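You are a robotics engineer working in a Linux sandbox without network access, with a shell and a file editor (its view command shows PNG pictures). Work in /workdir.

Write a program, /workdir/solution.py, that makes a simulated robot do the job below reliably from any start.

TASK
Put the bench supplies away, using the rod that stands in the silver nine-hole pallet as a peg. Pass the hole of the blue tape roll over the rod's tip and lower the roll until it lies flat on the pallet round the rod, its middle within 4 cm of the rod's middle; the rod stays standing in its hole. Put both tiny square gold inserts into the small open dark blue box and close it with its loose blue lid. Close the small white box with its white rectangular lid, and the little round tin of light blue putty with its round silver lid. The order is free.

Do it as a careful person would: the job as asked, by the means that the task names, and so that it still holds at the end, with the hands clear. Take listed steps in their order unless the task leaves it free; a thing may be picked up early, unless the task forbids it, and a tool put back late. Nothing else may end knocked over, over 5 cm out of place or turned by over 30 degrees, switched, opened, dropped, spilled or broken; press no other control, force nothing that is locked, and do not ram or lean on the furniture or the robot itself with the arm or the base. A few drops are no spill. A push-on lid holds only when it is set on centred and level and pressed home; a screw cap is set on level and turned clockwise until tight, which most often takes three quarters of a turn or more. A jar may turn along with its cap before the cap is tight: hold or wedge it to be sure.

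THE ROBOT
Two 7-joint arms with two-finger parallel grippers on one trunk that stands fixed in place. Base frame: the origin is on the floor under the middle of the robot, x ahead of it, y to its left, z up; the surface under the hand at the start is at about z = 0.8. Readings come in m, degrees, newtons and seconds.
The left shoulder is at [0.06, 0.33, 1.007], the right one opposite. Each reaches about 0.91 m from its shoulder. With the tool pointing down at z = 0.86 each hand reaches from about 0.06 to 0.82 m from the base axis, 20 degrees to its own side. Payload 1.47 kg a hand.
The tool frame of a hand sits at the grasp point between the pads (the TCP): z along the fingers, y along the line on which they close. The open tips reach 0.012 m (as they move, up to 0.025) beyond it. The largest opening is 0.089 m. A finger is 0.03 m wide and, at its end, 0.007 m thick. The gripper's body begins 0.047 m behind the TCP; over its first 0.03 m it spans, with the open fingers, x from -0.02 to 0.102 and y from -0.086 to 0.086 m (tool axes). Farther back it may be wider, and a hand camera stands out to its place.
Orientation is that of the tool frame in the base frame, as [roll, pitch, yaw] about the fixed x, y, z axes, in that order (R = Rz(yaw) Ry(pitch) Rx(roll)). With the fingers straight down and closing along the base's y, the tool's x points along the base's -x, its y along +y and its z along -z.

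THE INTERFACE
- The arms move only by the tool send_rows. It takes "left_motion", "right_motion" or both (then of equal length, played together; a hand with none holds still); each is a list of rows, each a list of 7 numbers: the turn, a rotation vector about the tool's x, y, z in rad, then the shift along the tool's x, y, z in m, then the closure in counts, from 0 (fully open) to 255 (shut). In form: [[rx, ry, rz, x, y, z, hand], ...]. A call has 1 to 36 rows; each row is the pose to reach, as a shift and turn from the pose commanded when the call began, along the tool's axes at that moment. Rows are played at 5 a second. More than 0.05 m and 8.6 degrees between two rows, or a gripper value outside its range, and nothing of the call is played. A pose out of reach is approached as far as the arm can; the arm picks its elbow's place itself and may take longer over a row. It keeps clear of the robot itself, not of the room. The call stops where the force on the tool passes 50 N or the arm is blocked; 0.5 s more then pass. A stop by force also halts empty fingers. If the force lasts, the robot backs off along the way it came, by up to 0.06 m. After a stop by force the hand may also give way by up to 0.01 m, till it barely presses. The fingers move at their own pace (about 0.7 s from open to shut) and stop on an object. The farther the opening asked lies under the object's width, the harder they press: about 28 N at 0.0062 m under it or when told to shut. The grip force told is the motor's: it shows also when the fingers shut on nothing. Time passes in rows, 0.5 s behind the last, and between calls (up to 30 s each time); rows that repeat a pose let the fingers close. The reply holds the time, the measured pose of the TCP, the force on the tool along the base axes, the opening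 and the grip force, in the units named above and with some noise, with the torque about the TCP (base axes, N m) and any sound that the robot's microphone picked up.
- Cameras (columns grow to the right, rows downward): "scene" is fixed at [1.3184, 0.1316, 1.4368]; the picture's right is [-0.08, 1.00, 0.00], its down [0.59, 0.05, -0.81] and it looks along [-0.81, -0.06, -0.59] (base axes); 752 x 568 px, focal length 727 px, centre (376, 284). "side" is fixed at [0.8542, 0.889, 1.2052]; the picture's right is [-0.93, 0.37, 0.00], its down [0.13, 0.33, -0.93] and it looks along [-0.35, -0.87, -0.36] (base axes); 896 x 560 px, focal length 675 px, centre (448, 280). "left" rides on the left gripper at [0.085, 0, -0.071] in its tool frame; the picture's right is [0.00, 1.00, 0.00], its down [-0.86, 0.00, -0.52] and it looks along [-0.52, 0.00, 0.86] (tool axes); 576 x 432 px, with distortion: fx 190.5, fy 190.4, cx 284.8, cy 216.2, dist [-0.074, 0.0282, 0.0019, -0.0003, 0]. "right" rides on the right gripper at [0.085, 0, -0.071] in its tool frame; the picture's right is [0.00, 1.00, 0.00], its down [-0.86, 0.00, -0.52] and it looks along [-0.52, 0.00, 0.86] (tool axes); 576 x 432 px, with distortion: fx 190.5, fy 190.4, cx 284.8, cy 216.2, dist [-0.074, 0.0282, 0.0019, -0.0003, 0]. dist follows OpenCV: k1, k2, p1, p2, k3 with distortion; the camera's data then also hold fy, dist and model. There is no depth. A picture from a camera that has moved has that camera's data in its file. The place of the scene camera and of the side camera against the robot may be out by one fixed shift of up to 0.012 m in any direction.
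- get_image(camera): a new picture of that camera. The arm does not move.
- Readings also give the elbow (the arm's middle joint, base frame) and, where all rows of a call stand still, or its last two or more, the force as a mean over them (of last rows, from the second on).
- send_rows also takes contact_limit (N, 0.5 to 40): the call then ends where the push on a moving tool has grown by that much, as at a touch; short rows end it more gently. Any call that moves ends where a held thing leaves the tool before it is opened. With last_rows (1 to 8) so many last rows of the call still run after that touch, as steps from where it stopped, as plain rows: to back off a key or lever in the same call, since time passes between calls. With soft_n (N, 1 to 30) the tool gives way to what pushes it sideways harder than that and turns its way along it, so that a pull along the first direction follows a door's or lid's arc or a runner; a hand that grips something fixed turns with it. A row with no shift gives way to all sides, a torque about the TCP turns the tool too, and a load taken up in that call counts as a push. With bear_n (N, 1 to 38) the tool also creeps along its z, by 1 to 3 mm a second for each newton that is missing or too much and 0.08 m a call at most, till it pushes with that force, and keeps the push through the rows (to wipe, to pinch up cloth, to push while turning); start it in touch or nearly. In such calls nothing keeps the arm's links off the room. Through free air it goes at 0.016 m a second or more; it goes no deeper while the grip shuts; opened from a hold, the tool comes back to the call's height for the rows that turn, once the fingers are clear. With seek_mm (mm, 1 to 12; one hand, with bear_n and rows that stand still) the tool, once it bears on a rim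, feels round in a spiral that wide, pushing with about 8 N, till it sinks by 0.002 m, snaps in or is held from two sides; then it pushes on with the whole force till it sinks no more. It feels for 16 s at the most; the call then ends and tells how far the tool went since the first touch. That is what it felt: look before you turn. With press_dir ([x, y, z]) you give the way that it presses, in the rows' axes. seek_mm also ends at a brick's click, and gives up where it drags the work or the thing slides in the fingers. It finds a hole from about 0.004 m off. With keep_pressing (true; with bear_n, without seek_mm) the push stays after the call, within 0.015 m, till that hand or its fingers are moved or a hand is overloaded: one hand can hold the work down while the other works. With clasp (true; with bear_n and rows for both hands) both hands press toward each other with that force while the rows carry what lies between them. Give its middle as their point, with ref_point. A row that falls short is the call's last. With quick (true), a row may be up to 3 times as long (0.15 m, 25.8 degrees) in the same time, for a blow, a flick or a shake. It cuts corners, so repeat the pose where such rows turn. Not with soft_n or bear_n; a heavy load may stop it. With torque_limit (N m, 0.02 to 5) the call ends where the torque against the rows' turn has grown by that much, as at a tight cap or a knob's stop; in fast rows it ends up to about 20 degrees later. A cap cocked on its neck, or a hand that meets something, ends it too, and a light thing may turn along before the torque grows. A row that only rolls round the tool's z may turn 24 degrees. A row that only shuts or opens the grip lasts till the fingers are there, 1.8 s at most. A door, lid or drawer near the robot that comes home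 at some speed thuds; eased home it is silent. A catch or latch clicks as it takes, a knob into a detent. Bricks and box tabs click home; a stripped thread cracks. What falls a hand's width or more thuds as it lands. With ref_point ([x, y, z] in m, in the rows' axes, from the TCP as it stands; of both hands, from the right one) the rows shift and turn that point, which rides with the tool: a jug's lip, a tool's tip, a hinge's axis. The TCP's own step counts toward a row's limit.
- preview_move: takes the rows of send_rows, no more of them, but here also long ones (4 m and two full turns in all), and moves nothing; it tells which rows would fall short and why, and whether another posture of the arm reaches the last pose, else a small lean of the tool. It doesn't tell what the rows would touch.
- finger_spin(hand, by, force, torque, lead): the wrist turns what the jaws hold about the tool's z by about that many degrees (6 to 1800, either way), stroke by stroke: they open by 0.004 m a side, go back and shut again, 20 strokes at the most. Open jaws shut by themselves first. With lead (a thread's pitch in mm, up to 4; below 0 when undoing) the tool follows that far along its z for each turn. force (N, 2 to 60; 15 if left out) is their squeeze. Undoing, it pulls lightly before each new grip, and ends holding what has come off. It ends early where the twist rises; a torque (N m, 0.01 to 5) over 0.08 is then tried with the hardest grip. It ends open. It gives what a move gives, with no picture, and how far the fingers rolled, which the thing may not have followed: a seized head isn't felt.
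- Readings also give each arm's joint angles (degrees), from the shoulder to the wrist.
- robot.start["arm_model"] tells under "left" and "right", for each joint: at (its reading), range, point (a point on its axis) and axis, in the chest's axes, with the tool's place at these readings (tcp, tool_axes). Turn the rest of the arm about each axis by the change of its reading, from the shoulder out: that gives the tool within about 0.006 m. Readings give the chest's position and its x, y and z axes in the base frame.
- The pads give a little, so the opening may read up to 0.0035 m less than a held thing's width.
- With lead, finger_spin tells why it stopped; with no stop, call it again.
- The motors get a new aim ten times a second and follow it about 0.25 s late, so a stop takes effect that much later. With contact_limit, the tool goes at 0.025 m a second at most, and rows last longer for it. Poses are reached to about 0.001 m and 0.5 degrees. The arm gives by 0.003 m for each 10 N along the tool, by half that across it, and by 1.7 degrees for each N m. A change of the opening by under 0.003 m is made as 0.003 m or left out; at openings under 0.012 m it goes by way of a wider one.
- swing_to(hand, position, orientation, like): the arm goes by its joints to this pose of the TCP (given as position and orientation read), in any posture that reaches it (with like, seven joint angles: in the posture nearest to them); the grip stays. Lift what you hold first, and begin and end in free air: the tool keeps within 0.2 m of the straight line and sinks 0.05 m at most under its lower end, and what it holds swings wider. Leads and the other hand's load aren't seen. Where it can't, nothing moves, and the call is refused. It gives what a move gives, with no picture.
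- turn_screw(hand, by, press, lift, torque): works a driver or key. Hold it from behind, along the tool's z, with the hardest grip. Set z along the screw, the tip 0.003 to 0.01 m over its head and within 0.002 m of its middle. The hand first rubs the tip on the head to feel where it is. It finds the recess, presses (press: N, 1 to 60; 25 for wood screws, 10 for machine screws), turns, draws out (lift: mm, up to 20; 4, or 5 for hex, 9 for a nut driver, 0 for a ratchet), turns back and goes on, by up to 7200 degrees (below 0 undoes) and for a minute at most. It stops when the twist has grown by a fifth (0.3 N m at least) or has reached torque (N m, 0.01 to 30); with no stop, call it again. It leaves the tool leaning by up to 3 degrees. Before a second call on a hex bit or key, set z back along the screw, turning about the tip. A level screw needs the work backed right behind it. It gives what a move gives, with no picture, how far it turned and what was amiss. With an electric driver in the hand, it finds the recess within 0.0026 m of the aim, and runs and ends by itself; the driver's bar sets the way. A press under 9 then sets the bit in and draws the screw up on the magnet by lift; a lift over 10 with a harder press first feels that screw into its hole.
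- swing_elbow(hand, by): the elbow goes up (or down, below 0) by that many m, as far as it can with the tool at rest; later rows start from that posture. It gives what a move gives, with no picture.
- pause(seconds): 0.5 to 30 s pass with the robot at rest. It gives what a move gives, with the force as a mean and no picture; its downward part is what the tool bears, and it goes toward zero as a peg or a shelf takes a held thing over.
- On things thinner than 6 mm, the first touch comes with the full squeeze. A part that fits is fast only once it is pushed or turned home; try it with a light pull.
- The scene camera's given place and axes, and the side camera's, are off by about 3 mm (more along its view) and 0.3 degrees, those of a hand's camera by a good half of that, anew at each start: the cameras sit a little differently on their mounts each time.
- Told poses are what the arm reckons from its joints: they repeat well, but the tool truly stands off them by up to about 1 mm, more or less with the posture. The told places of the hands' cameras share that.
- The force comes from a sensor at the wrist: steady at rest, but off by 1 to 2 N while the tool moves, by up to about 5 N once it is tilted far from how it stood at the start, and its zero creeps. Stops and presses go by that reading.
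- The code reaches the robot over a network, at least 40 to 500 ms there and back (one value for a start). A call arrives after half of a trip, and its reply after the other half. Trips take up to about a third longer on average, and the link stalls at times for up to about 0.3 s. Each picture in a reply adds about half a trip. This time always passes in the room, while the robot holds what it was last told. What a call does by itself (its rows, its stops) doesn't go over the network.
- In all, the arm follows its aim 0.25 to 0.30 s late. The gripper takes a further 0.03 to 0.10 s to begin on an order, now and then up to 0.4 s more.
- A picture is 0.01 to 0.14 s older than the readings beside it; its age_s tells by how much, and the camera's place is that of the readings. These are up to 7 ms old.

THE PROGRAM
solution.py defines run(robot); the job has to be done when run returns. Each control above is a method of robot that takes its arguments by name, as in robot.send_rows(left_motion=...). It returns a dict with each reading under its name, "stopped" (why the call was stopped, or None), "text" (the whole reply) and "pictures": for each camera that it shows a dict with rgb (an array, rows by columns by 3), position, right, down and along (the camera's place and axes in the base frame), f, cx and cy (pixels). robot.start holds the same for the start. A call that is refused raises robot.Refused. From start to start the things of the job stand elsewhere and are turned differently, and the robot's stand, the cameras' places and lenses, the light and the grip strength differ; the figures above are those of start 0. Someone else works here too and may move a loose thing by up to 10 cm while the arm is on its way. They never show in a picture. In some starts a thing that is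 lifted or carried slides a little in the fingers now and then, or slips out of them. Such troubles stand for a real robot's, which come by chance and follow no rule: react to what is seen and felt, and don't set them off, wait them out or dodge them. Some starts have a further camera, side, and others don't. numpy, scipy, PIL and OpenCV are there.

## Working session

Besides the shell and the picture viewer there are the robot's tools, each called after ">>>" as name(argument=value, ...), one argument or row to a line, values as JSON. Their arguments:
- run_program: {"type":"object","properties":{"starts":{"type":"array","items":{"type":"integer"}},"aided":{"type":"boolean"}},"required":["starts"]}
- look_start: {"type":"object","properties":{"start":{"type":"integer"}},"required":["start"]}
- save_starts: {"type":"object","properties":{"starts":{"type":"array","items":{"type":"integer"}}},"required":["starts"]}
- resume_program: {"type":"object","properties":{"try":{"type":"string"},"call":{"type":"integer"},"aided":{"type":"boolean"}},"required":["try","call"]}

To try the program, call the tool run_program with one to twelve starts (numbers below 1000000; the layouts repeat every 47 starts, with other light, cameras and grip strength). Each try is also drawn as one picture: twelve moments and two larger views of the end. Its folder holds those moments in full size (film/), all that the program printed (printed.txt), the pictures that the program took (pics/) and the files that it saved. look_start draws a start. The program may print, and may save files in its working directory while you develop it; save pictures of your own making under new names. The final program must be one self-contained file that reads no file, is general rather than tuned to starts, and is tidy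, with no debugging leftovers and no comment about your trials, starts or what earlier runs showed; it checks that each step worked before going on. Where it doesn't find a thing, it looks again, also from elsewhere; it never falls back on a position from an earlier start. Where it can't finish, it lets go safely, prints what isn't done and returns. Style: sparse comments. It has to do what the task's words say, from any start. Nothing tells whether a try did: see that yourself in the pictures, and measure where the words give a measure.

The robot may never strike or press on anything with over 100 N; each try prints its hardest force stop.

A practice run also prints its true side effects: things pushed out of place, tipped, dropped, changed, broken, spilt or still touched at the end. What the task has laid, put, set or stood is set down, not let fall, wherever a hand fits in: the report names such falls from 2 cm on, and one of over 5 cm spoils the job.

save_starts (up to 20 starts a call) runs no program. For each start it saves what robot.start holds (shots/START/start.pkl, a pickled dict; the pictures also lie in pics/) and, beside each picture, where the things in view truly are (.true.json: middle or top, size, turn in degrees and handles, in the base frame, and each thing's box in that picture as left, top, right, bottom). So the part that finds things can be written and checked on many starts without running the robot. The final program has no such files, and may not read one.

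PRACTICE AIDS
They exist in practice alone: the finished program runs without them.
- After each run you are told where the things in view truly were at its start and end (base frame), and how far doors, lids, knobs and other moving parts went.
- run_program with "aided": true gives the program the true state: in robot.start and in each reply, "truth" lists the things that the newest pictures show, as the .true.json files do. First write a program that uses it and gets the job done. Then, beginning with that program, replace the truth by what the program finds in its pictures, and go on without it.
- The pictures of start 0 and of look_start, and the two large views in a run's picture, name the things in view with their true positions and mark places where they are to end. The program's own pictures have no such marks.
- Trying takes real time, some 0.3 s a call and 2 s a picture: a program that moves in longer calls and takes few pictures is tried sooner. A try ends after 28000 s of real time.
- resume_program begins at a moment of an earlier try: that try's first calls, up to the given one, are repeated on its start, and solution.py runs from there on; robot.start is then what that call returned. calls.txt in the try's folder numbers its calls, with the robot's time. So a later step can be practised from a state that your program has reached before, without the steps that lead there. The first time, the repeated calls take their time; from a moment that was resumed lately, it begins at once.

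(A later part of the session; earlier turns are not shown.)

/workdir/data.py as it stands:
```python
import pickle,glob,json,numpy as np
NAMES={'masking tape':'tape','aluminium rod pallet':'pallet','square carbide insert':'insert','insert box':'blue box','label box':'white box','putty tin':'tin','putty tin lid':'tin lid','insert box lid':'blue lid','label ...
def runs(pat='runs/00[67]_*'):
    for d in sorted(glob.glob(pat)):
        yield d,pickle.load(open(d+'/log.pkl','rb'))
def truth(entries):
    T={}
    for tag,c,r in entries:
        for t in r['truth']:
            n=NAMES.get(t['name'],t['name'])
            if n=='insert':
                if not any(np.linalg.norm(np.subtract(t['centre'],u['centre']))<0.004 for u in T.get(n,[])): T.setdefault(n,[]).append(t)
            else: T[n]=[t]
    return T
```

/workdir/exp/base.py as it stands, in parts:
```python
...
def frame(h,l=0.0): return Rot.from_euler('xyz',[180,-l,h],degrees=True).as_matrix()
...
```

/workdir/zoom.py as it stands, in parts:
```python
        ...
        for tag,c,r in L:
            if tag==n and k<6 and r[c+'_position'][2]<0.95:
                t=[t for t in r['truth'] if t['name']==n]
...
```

View /workdir/v/a.png

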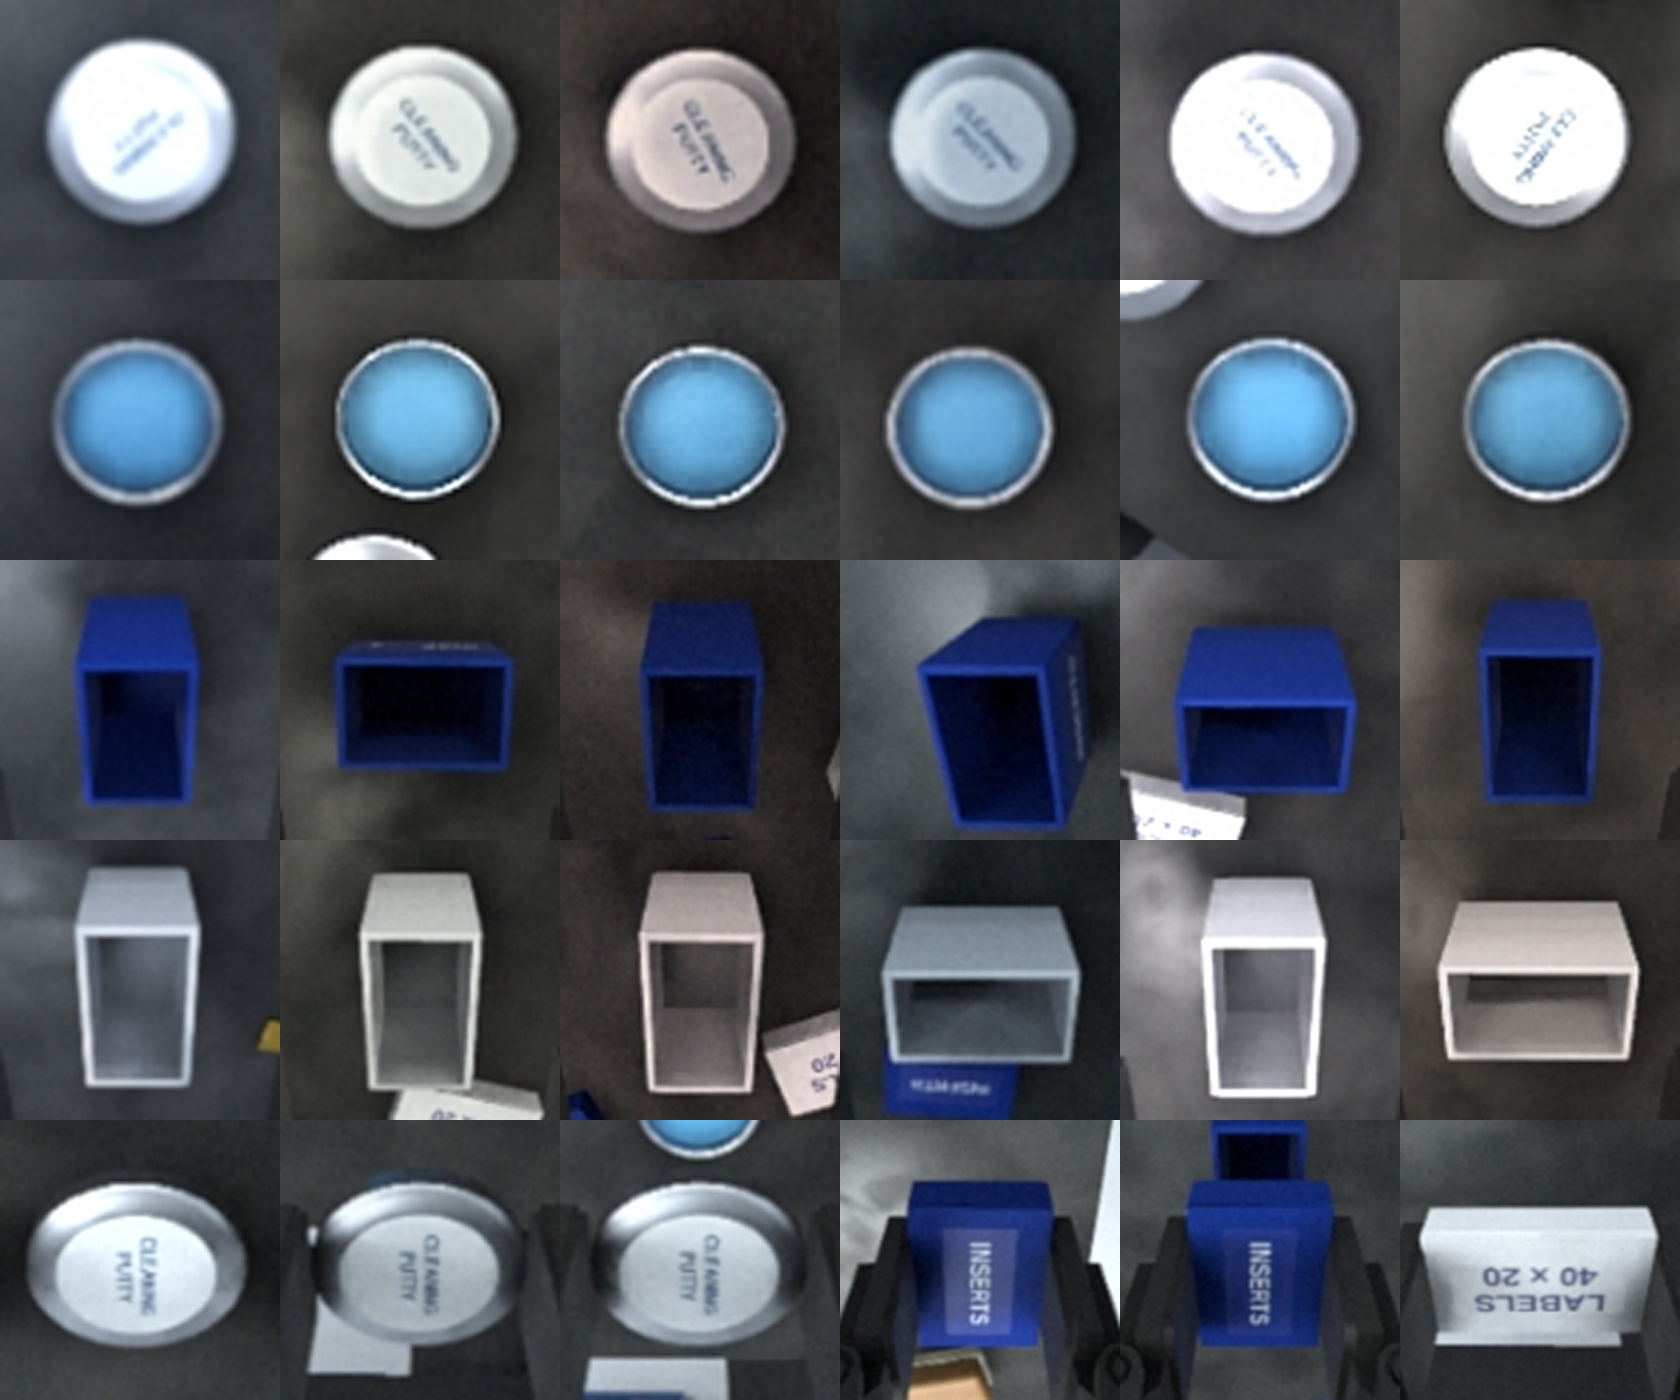

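```bash
cd /workdir; mkdir -p src; cat > src/vision.py <<'E'
"""Put the bench supplies away: tape roll on the rod, inserts in their box, three lids on."""
from dataclasses import dataclass, replace
from itertools import product

import cv2
import numpy as np
from scipy import ndimage
from scipy.spatial.transform import Rotation

BENCH = 0.8
UP = np.array([0.0, 0.0, 1.0])


# ---------------------------------------------------------------- geometry

def rotation(vector):
    return Rotation.from_rotvec(vector).as_matrix()


def rotation_vector(R):
    return Rotation.from_matrix(R).as_rotvec()


def spin(degrees):
    return rotation(UP * np.radians(degrees))


def bearing(v):
    return np.degrees(np.arctan2(v[1], v[0]))


def nearest_angle(angle, to, period=360):
    return to + (angle - to + period / 2) % period - period / 2


def apart(a, b):
    return np.hypot(a[0] - b[0], a[1] - b[1])


def ramp(x, low, high):
    return np.clip((x - low) / (high - low), 0, 1)


def rectangle(width, length):
    return np.array([[1, 1], [-1, 1], [-1, -1], [1, -1]]) * [width / 2, length / 2]


def circle(diameter, corners=48):
    a = np.arange(corners) * 2 * np.pi / corners
    return np.c_[np.cos(a), np.sin(a)] * diameter / 2


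def raised(polygon, z):
    return np.c_[polygon, np.full(len(polygon), z)]


# ---------------------------------------------------------------- the things

@dataclass(frozen=True, eq=False)
class Kind:
    name: str
    size: tuple
    tint: str
    period: int
    solid: bool = True
    loops: tuple = ()  # (polygon, depth under the top); the tint lies left of the polygon's sides

    @property
    def footprint(self):
        return rectangle(*self.size[:2]) if self.period else circle(self.size[0])


HOLES = np.array(list(product((-0.04, 0, 0.04), repeat=2)))
PLATE = circle(0.03, 16) @ spin(11.25)[:2, :2].T
PLATE += 0.0553 * np.sign(PLATE)

PALLET = Kind("pallet", (0.14, 0.14, 0.065), "white", 90, False,
              ((PLATE, 0), *((circle(0.014, 8)[::-1] + hole, 0) for hole in HOLES)))
ROD = Kind("rod", (0.01, 0.01, 0.1), "white", 0)
TAPE = Kind("tape roll", (0.112, 0.112, 0.025), "azure", 0, True, ((circle(0.082)[::-1], 0),))
BLUE_BOX = Kind("blue box", (0.031, 0.047, 0.047), "navy", 180, True,
                ((rectangle(0.027, 0.043)[::-1], 0),))
WHITE_BOX = Kind("white box", (0.031, 0.053, 0.044), "white", 180, True,
                 ((rectangle(0.027, 0.049)[::-1], 0),))
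TIN = Kind("putty tin", (0.038, 0.038, 0.011), "cyan", 0, False, ((circle(0.038), 0),))
BLUE_LID = Kind("blue lid", (0.035, 0.051, 0.012), "navy", 180)
WHITE_LID = Kind("white lid", (0.035, 0.057, 0.012), "white", 180)
TIN_LID = Kind("tin lid", (0.046, 0.046, 0.0064), "white", 0, False,
               ((circle(0.0456), 0.002), (circle(0.032, 32), 0)))
INSERT = Kind("insert", (0.0127, 0.0127, 0.0048), "gold", 90, False,
              ((rectangle(0.0127, 0.0127), 0),))


@dataclass(frozen=True, eq=False)
class Thing:
    kind: Kind
    middle: np.ndarray
    axes: np.ndarray
    match: float = 0.0

    @classmethod
    def resting(cls, kind, xy, yaw=0.0, on=BENCH):
        return cls(kind, np.array([xy[0], xy[1], on + kind.size[2] / 2]), spin(yaw))

    @property
    def yaw(self):
        return bearing(self.axes[:, 0])

    @property
    def corners(self):
        outline, half = self.kind.footprint, self.kind.size[2] / 2
        return np.r_[raised(outline, half), raised(outline, -half)] @ self.axes.T + self.middle

    @property
    def top(self):
        return self.corners[:, 2].max()

    def edges(self, eye, spacing=0.002):
        """Points and directions of the edges that show from the eye."""
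        half = self.kind.size[2] / 2
        eye = (eye - self.middle) @ self.axes
        loops = [raised(polygon, half - depth) for polygon, depth in self.kind.loops]
        lines = [np.stack([loop, np.roll(loop, -1, 0)], 1) for loop in loops]
        if self.kind.solid:
            a = self.kind.footprint
            b = np.roll(a, -1, 0)
            side = (((b - a)[:, ::-1] * [1, -1] * (eye[:2] - a)).sum(1) > 0).astype(int)
            for p, q, sense in ((raised(a, half), raised(b, half), int(eye[2] > half) - side),
                                (raised(a, -half), raised(b, -half), side - int(eye[2] < -half)),
                                (raised(a, half), raised(a, -half), side - np.roll(side, 1))):
                lines += [np.stack([p, q], 1)[sense > 0], np.stack([q, p], 1)[sense < 0]]
        start, end = np.concatenate(lines).transpose(1, 0, 2)
        length = np.linalg.norm(end - start, axis=1)
        count = np.maximum(np.round(length / spacing).astype(int) - 1, 1)
        line = np.repeat(np.arange(len(count)), count)
        share = (np.arange(len(line)) - (np.cumsum(count) - count)[line] + 1) / (count[line] + 1)
        points = start[line] + (end - start)[line] * share[:, None]
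        directions = ((end - start) / length[:, None])[line]
        return points @ self.axes.T + self.middle, directions @ self.axes.T


# ---------------------------------------------------------------- the gripper's shape

def finger_reach(gap):
    """How far the tips stand beyond the TCP; they swing on 55 mm links."""
    return np.sqrt(0.055 ** 2 - (gap / 2 - 0.009) ** 2) - 0.03


def gripper_blocks(gap):
    """Lowest and highest corner of each block in the tool frame: fingers, palm, the rest."""
    tip, pad = finger_reach(gap), gap / 2
    finger = np.array([[[-0.016, pad, tip - 0.042], [0.016, pad + 0.007, tip]],
                       [[-0.009, pad, tip - 0.042], [0.009, pad + 0.013, tip - 0.008]],
                       [[-0.016, pad, tip - 0.06], [0.016, pad + 0.02, tip - 0.034]],
                       [[-0.012, pad, tip - 0.075], [0.012, pad + 0.042, tip - 0.048]]])
    body = np.array([[[-0.022, -0.055, -0.077], [0.022, 0.055, -0.047]],
                     [[-0.042, -0.055, -0.15], [0.042, 0.055, -0.077]],
                     [[0.04, -0.017, -0.11], [0.105, 0.017, -0.06]],
                     [[-0.065, -0.018, -0.125], [-0.03, 0.018, -0.078]]])
    return np.r_[finger, finger * [1, -1, 1], body]


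# ---------------------------------------------------------------- seeing

EDGE_COLOURS = {"white": (0.33, 0.33, 0.33), "navy": (-0.8, -0.8, 1.6), "azure": (-1.2, 0, 1.2),
                "cyan": (0, 0.5, 0.5), "gold": (1.0, 0.5, -0.9)}


class View:
    """A picture in units of the bench's grey, with the camera that took it."""

    def __init__(self, picture, mount=None):
        self.picture = picture
        self.on_hand = mount is not None
        self.mount = mount if self.on_hand else np.zeros(6)
        self.told_axes = np.array([picture["right"], picture["down"], picture["along"]]).T
        rgb = np.asarray(picture["rgb"], np.float32)
        rows = len(rgb)
        part = rgb[:rows // 2] if self.on_hand else rgb[rows // 3:]
        part = part[::4, ::4].reshape(-1, 3)
        level = part.mean(1)
        grey = part[(np.ptp(part, axis=1) < 0.35 * level) & (level > 15) & (level < 140)]
        grey = np.median(grey, axis=0) if len(grey) > 50 else np.full(3, 70, np.float32)
        self.image = np.minimum(rgb / grey, 255 / grey.max())
        self.clear = np.zeros(rgb.shape[:2], np.float32)
        self.clear[3:-3, 3:-3] = 1
        self.cache = {}

    @property
    def eye(self):
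        return self.picture["position"] + self.told_axes @ self.mount[:3]

    @property
    def axes(self):
        return self.told_axes @ rotation(self.mount[3:])

    def project(self, points):
        p = self.picture
        c = (points - self.eye) @ self.axes
        depth = np.maximum(c[..., 2], 0.3 * np.hypot(c[..., 0], c[..., 1]) + 1e-6)
        x, y = c[..., 0] / depth, c[..., 1] / depth
        k1, k2, p1, p2, k3 = p.get("dist", np.zeros(5))
        r2 = x * x + y * y
        s = 1 + r2 * (k1 + r2 * (k2 + r2 * k3))
        u = x * s + 2 * p1 * x * y + p2 * (r2 + 2 * x * x)
        v = y * s + 2 * p2 * x * y + p1 * (r2 + 2 * y * y)
        return np.stack([p["f"] * u + p["cx"], p.get("fy", p["f"]) * v + p["cy"]], -1) - PIXEL

    def hide(self, points):
        hull = cv2.convexHull(np.round(self.project(points)).astype(np.int32))
        cv2.fillConvexPoly(self.clear, hull, 0)

    def shows(self, points):
        return sample(self.clear, self.project(points))

    def channel(self, tint):
        if ("channel", tint) not in self.cache:
            self.cache["channel", tint] = self.image @ np.float32(EDGE_COLOURS[tint])
        return self.cache["channel", tint]

    def slopes(self, tint):
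        if ("slopes", tint) not in self.cache:
            down, right = np.gradient(cv2.GaussianBlur(self.channel(tint), (0, 0), 0.8))
            norm = np.sqrt(down ** 2 + right ** 2 + 0.12 ** 2)
            self.cache["slopes", tint] = np.dstack([right / norm, down / norm])
        return self.cache["slopes", tint]

    def tinted(self, tint):
        """How well each pixel has this colour, from 0 to 1."""
        if ("tinted", tint) not in self.cache:
            r, g, b = cv2.split(cv2.GaussianBlur(self.image, (0, 0), 0.7))
            most = np.maximum(np.maximum(r, g), b) + 0.15
            red, blue = (r - g) / most, (b - g) / most
            self.cache["tinted", tint] = {
                "white": lambda: ramp(np.minimum(r, b), 1.3, 2.3) * ramp(abs(red - blue), 0.3, 0.2),
                "navy": lambda: ramp(blue, 0.3, 0.45),
                "azure": lambda: ramp(blue, 0.15, 0.25) * ramp(blue, 0.52, 0.44) * ramp(b, 1, 1.5),
                "cyan": lambda: ramp(-red, 0.17, 0.25) * ramp(g, 1.2, 1.8),
                "gold": lambda: ramp(-blue, 0.12, 0.28) * ramp(-blue - 1.4 * red, 0, 0.08),
            }[tint]()
        return self.cache["tinted", tint]

    def outline(self, thing, spacing=0.002):
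        """The thing's edge points, their pixels, and the normals that lead out of its tint."""
        points, directions = thing.edges(self.eye, spacing)
        pixels, ahead = self.project(np.stack([points, points + 1e-4 * directions]))
        along = ahead - pixels
        along /= np.linalg.norm(along, axis=1, keepdims=True) + 1e-12
        return points, pixels, along[:, ::-1] * [-1, 1]

PIXEL = 0.5

def sample(image, pixels):
    grid = pixels.astype(np.float32).reshape(-1, pixels.shape[-2], 2)
    values = cv2.remap(image, grid, None, cv2.INTER_LINEAR)
    return values.reshape(pixels.shape[:-1] + image.shape[2:])


def measure_edges(view, thing, span):
    """Offsets in pixels from the thing's outline to the picture's edges, and their Jacobian.

    Columns: shift and turn of the thing, swelling of its edges, shift and turn of the camera."""
    points, pixels, normals = view.outline(thing)
    shown = sample(view.clear, pixels) > 0.99
    if shown.sum() < 4:
        return np.zeros(0), np.zeros(0), np.zeros((0, 13))
    points, pixels, normals = points[shown], pixels[shown], normals[shown]
    steps = np.arange(-span - 1.5, span + 1.6, 0.25)
    line = pixels[:, None] + steps[:, None] * normals[:, None]
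    beside = (normals[:, ::-1] * [-1, 1])[:, None]
    profile = np.mean([sample(view.channel(thing.kind.tint), line + k * beside)
                       for k in (-0.8, 0, 0.8)], axis=0)
    drop = -4 * ndimage.gaussian_filter1d(profile, 2.2, axis=1, order=1, mode="nearest")
    peak = (drop > np.roll(drop, 1, 1)) & (drop >= np.roll(drop, -1, 1)) & (abs(steps) <= span)
    merit = peak * np.minimum(drop, 0.3 + 0.3 * drop) / (1 + (steps / span) ** 2)
    index, best = np.arange(len(drop)), np.clip(merit.argmax(1), 1, len(steps) - 2)
    before, at, after = (drop[index, best + k] for k in (-1, 0, 1))
    offset = steps[best] + 0.125 * (after - before) / np.maximum(2 * at - before - after, 1e-6)
    strength = ramp(at, 0.04, 0.16) * peak[index, best]
    moved = view.project(points + 1e-5 * np.eye(3)[:, None])
    pull = ((moved - pixels) * normals).sum(-1).T / 1e-5
    jacobian = np.c_[pull, np.cross(points - thing.middle, pull), np.ones(len(pull)),
                     -pull @ view.axes, -np.cross(points - view.eye, pull) @ view.axes]
    return np.where(strength > 0, offset, 0), strength, jacobian


ON_BENCH = (0.02, 0.02, 0.0003, 1e-5, 1e-5, 0.5)


def refine(thing, views, give=ON_BENCH, frame=np.eye(3), spans=(6, 4, 3, 2, 2)):
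    """Fit the pose to the edges; give is the expected error in each shift and turn of frame."""
    if not thing.kind.period:
        give = (*give[:5], 1e-5)
    both = np.kron(np.eye(2), frame)
    prior = np.eye(7) / 0.3 ** 2
    prior[:6, :6] = both @ np.diag(np.power(give, -2.0)) @ both.T
    state, fitted = np.zeros(7), thing
    for span in spans:
        offset, strength, jacobian = map(np.concatenate, zip(
            *(measure_edges(view, fitted, span) for view in views)))
        if len(offset) < 8:
            return replace(thing, match=0.0)
        jacobian, step = jacobian[:, :7], np.zeros(7)
        offset = offset - state[6]
        for scale in (0.7, 0.4, 0.25, 0.2):
            weight = strength / (1 + ((offset - jacobian @ step) / (scale * span)) ** 2) / 0.5 ** 2
            step = np.linalg.solve(jacobian.T * weight @ jacobian + prior,
                                   jacobian.T @ (weight * offset) - prior @ state)
        state += step
        match = np.mean(strength * ramp(abs(offset - jacobian @ step), 1.6, 0.8))
        fitted = Thing(thing.kind, thing.middle + state[:3],
                       rotation(state[3:6]) @ thing.axes, match)
    return fitted


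def colour_spots(kind, views, centre, radius, on, count):
    """Places where the views agree on a patch of the kind's colour and size."""
    cell = 0.003
    span = np.arange(-radius - 0.03, radius + 0.03, cell)
    x, y = np.meshgrid(centre[0] + span, centre[1] + span)
    plane = np.dstack([x, y, np.full_like(x, on + 0.8 * kind.size[2])])
    width = np.mean(kind.size[:2]) / cell
    total, weight = 0, 0.5
    for view in views:
        pixels = view.project(plane)
        shown = sample(view.clear, pixels) * (1 if view.on_hand else 0.5)
        total, weight = total + shown * sample(view.tinted(kind.tint), pixels), weight + shown
    mean = total / weight
    blob = cv2.GaussianBlur(mean, (0, 0), 0.3 * width) - cv2.GaussianBlur(mean, (0, 0), 0.7 * width)
    peak = (blob == ndimage.maximum_filter(blob, int(0.6 * width) + 3)) & (blob > 0.015)
    peak &= np.hypot(x - centre[0], y - centre[1]) < radius
    return plane[peak][np.argsort(-blob[peak])[:count]]


def best_overlay(guess, views):
    """Slide and turn the guess to where its outline lies best on the edges of all views."""
    kind, cell = guess.kind, 0.002
    side = np.arange(-9, 10) * cell
    shifts = raised(np.array(list(product(side, side))), 0)
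    turns = np.arange(0, kind.period or 1, np.clip(0.3 / kind.size[1], 3, 10))
    poses = [replace(guess, axes=spin(turn) @ guess.axes) for turn in turns]
    total, weight = np.zeros((len(poses), len(side), len(side))), 0.3
    for view in views:
        shown = view.shows(guess.corners).mean() * (1 if view.on_hand else 0.5)
        if shown < 0.3:
            continue
        slide = view.project(guess.middle + shifts) - view.project(guess.middle)
        scores = []
        for pose in poses:
            _, pixels, normals = view.outline(pose, max(0.003, kind.size[1] / 12))
            slopes = sample(view.slopes(kind.tint), pixels + slide[:, None])
            scores.append(slopes.reshape(len(slide), -1) @ -normals.ravel() / len(normals))
        scores = np.reshape(scores, total.shape)
        slack = 3 if view.on_hand else 13
        total += shown * (0.8 * ndimage.maximum_filter(scores, (1, slack, slack)) + 0.2 * scores)
        weight += shown
    turn, shift = divmod(total.argmax(), len(shifts))
    return replace(poses[turn], middle=guess.middle + shifts[shift], match=total.max() / weight)


def search(kind, views, centre, radius, on=BENCH, count=6):
    """Candidates for a thing of this kind, the best first."""
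    found = [best_overlay(Thing.resting(kind, spot, on=on), views)
             for spot in colour_spots(kind, views, centre, radius, on, count)]
    return sorted(found, key=lambda thing: -thing.match)
E
cat > vt.py <<'E'
import sys; sys.path.insert(0,'src')
from vision import *
import vision
from data import *
K={'pallet':PALLET,'tape':TAPE,'white box':WHITE_BOX,'blue box':BLUE_BOX,'white lid':WHITE_LID,'blue lid':BLUE_LID,'tin':TIN,'tin lid':TIN_LID,'insert':INSERT}
def mk(r,c,mount=None):
    p=r['pictures'][c]
    if c in('scene','side'): return View(p)
    v=View(p,np.zeros(6) if mount is None else mount)
    R=Rotation.from_euler('xyz',r[c+'_orientation'],degrees=True).as_matrix()
    for b in gripper_blocks(r[c+'_finger_gap'])[:9]:
        v.hide(np.array(list(product(*b.T)))@R.T+r[c+'_position'])
    return v
def tt(n,t):
    c=np.array(t['centre'])
    return Thing.resting(K[n],c,t['yaw'])
def draw(v,things,scale=1,box=None):
    im=v.picture['rgb'][:,:,::-1].copy()
    im[(v.clear<0.5)&(cv2.dilate(v.clear,np.ones((3,3)))>0.5)]=(0,0,255)
    im=cv2.resize(im,None,fx=scale,fy=scale,interpolation=cv2.INTER_CUBIC)
    for t in things:
        _,px,n=v.outline(t)
        for a,b in zip(px,n):
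            if abs(a).max()<2000: cv2.line(im,tuple(int(x) for x in (a+.5)*scale),tuple(int(x) for x in (a+.5)*scale+3*b),(0,255,0),1)
    if box is not None: im=cv2.getRectSubPix(im,(box*scale,box*scale),tuple(float(x) for x in (v.project(things[0].middle)+.5)*scale))
    return im
E
cat > t1.py <<'E'
from vt import *
import time
for d,L in runs():
    S=[x for x in L if x[0] in('parked','survey')]
    T=truth(L[:1]+S); V=[mk(r,c) for _,c,r in S]
    t0=time.time(); out=[]
    for n,k in K.items():
        F=search(k,V,(0.55,-0.1),0.7)
        good=[f for f in F if min(apart(f.middle,t['centre']) for t in T[n])<0.01]
        bad=[f for f in F if f not in good]
        out.append(f"{n} {' '.join('%.2f'%g.match for g in good[:2])}/{bad[0].match if bad else 0:.2f}")
    print(d[9:],'%.0fs'%(time.time()-t0),' | '.join(out))
E
python3 t1.py
```

```text
start10 6s pallet 0.52/0.06 | tape 0.16/0.06 | white box 0.37/0.26 | blue box 0.55/0.23 | white lid 0.80/0.41 | blue lid 0.72/0.35 | tin 0.74/0.24 | tin lid 0.65/0.42 | insert 0.76 0.62/0.29
start23 5s pallet 0.49/0.08 | tape /0.10 | white box 0.54/0.27 | blue box 0.53/0.23 | white lid 0.85/0.42 | blue lid 0.77/0.47 | tin 0.81/0.25 | tin lid 0.72/0.43 | insert 0.80 0.67/0.43
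start3 8s pallet 0.36/0.08 | tape /0.11 | white box 0.32/0.28 | blue box 0.54/0.27 | white lid 0.71/0.46 | blue lid 0.74/0.36 | tin 0.67/0.27 | tin lid 0.70/0.42 | insert 0.85 0.82/0.26
start7 8s pallet 0.49/0.09 | tape /0.12 | white box /0.32 | blue box 0.56/0.25 | white lid 0.88/0.47 | blue lid 0.65/0.39 | tin 0.75/0.32 | tin lid 0.79/0.46 | insert 0.90 0.85/0.40
start1 5s pallet 0.36/0.12 | tape /0.11 | white box /0.26 | blue box 0.56/0.30 | white lid 0.79/0.39 | blue lid 0.84/0.45 | tin 0.80/0.32 | tin lid 0.77/0.37 | insert 0.90 0.77/0.44
start11 5s pallet 0.43/0.08 | tape /0.10 | white box /0.29 | blue box 0.57/0.31 | white lid 0.86/0.39 | blue lid 0.83/0.43 | tin 0.80/0.38 | tin lid 0.77/0.42 | insert 0.83 0.75/0.48
start15 6s pallet 0.39/0.05 | tape /0.12 | white box 0.48/0.28 | blue box 0.58/0.30 | white lid 0.80/0.40 | blue lid 0.79/0.42 | tin 0.79/0.29 | tin lid 0.81/0.41 | insert 0.82 0.82/0.46
start17 8s pallet 0.52/0.07 | tape /0.10 | white box 0.63/0.26 | blue box 0.63/0.23 | white lid 0.88/0.42 | blue lid 0.83/0.39 | tin 0.76/0.18 | tin lid 0.78/0.42 | insert 0.87 0.84/0.34
start18 8s pallet 0.54/0.09 | tape 0.08/0.11 | white box 0.38/0.27 | blue box 0.56/0.26 | white lid 0.78/0.36 | blue lid 0.78/0.35 | tin 0.78/0.27 | tin lid 0.68/0.45 | insert 0.80 0.76/0.33
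start2 8s pallet 0.58/0.08 | tape 0.15/0.12 | white box 0.51/0.24 | blue box 0.55/0.27 | white lid 0.76/0.36 | blue lid 0.82/0.41 | tin 0.75/0.00 | tin lid 0.67/0.40 | insert 0.80 0.76/0.32
start26 6s pallet 0.32/0.06 | tape /0.13 | white box 0.31/0.25 | blue box 0.50/0.23 | white lid 0.65/0.35 | blue lid 0.68/0.43 | tin 0.64/0.30 | tin lid 0.60/0.41 | insert 0.81 0.75/0.33
start30 5s pallet 0.50/0.06 | tape /0.09 | white box 0.46/0.27 | blue box 0.60/0.23 | white lid 0.85/0.40 | blue lid 0.77/0.44 | tin 0.73/0.29 | tin lid 0.70/0.43 | insert 0.86 0.69/0.40
start5 5s pallet 0.61/0.19 | tape /0.13 | white box /0.28 | blue box 0.61/0.32 | white lid 0.81/0.51 | blue lid 0.81/0.49 | tin 0.73/0.30 | tin lid 0.80/0.41 | insert 0.90 0.87/0.56
start9 7s pallet 0.52/0.07 | tape 0.10/0.13 | white box 0.53/0.28 | blue box 0.57/0.27 | white lid 0.83/0.43 | blue lid 0.63/0.41 | tin 0.62/0.32 | tin lid 0.76/0.47 | insert 0.89 0.79/0.31
```

```bash
cd /workdir && ls -la && ls src exp runs
```

```text
total 84
drwxr-xr-x  9 agent agent 4096 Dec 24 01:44 .
drwxr-xr-x 22 root  root  4096 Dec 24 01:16 ..
-rw-r--r--  1 agent agent  722 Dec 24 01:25 crops.py
-rw-r--r--  1 agent agent  763 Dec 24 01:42 data.py
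drwxr-xr-x  2 agent agent 4096 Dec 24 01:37 exp
-rw-r--r--  1 agent agent  740 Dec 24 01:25 mont.py
drwxr-xr-x  2 agent agent 4096 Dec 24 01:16 pics
drwxr-xr-x 19 agent agent 4096 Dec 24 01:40 runs
drwxr-xr-x 33 agent agent 4096 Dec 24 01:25 shots
-rw-r--r--  1 agent agent  325 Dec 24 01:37 showlog.py
-rw-r--r--  1 agent agent 5115 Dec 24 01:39 solution.py
drwxr-xr-x  2 agent agent 4096 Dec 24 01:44 src
drwxr-xr-x  3 agent agent 4096 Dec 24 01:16 start0
-rw-r--r--  1 agent agent 1676 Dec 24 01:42 stats.py
-rw-r--r--  1 agent agent  800 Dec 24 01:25 summ.py
-rw-r--r--  1 agent agent  529 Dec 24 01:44 t1.py
drwxr-xr-x  2 agent agent 4096 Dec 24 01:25 v
-rw-r--r--  1 agent agent 1279 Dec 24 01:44 vt.py
-rw-r--r--  1 agent agent  965 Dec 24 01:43 zoom.py
exp:
base.py
e1.py
e2.py
e3.py
e4.py

runs:
003_start0
004_start0
005_start0
006_start10
006_start23
006_start3
006_start7
007_start1
007_start11
007_start15
007_start17
007_start18
007_start2
007_start26
007_start30
007_start5
007_start9

src:
vision.py
```

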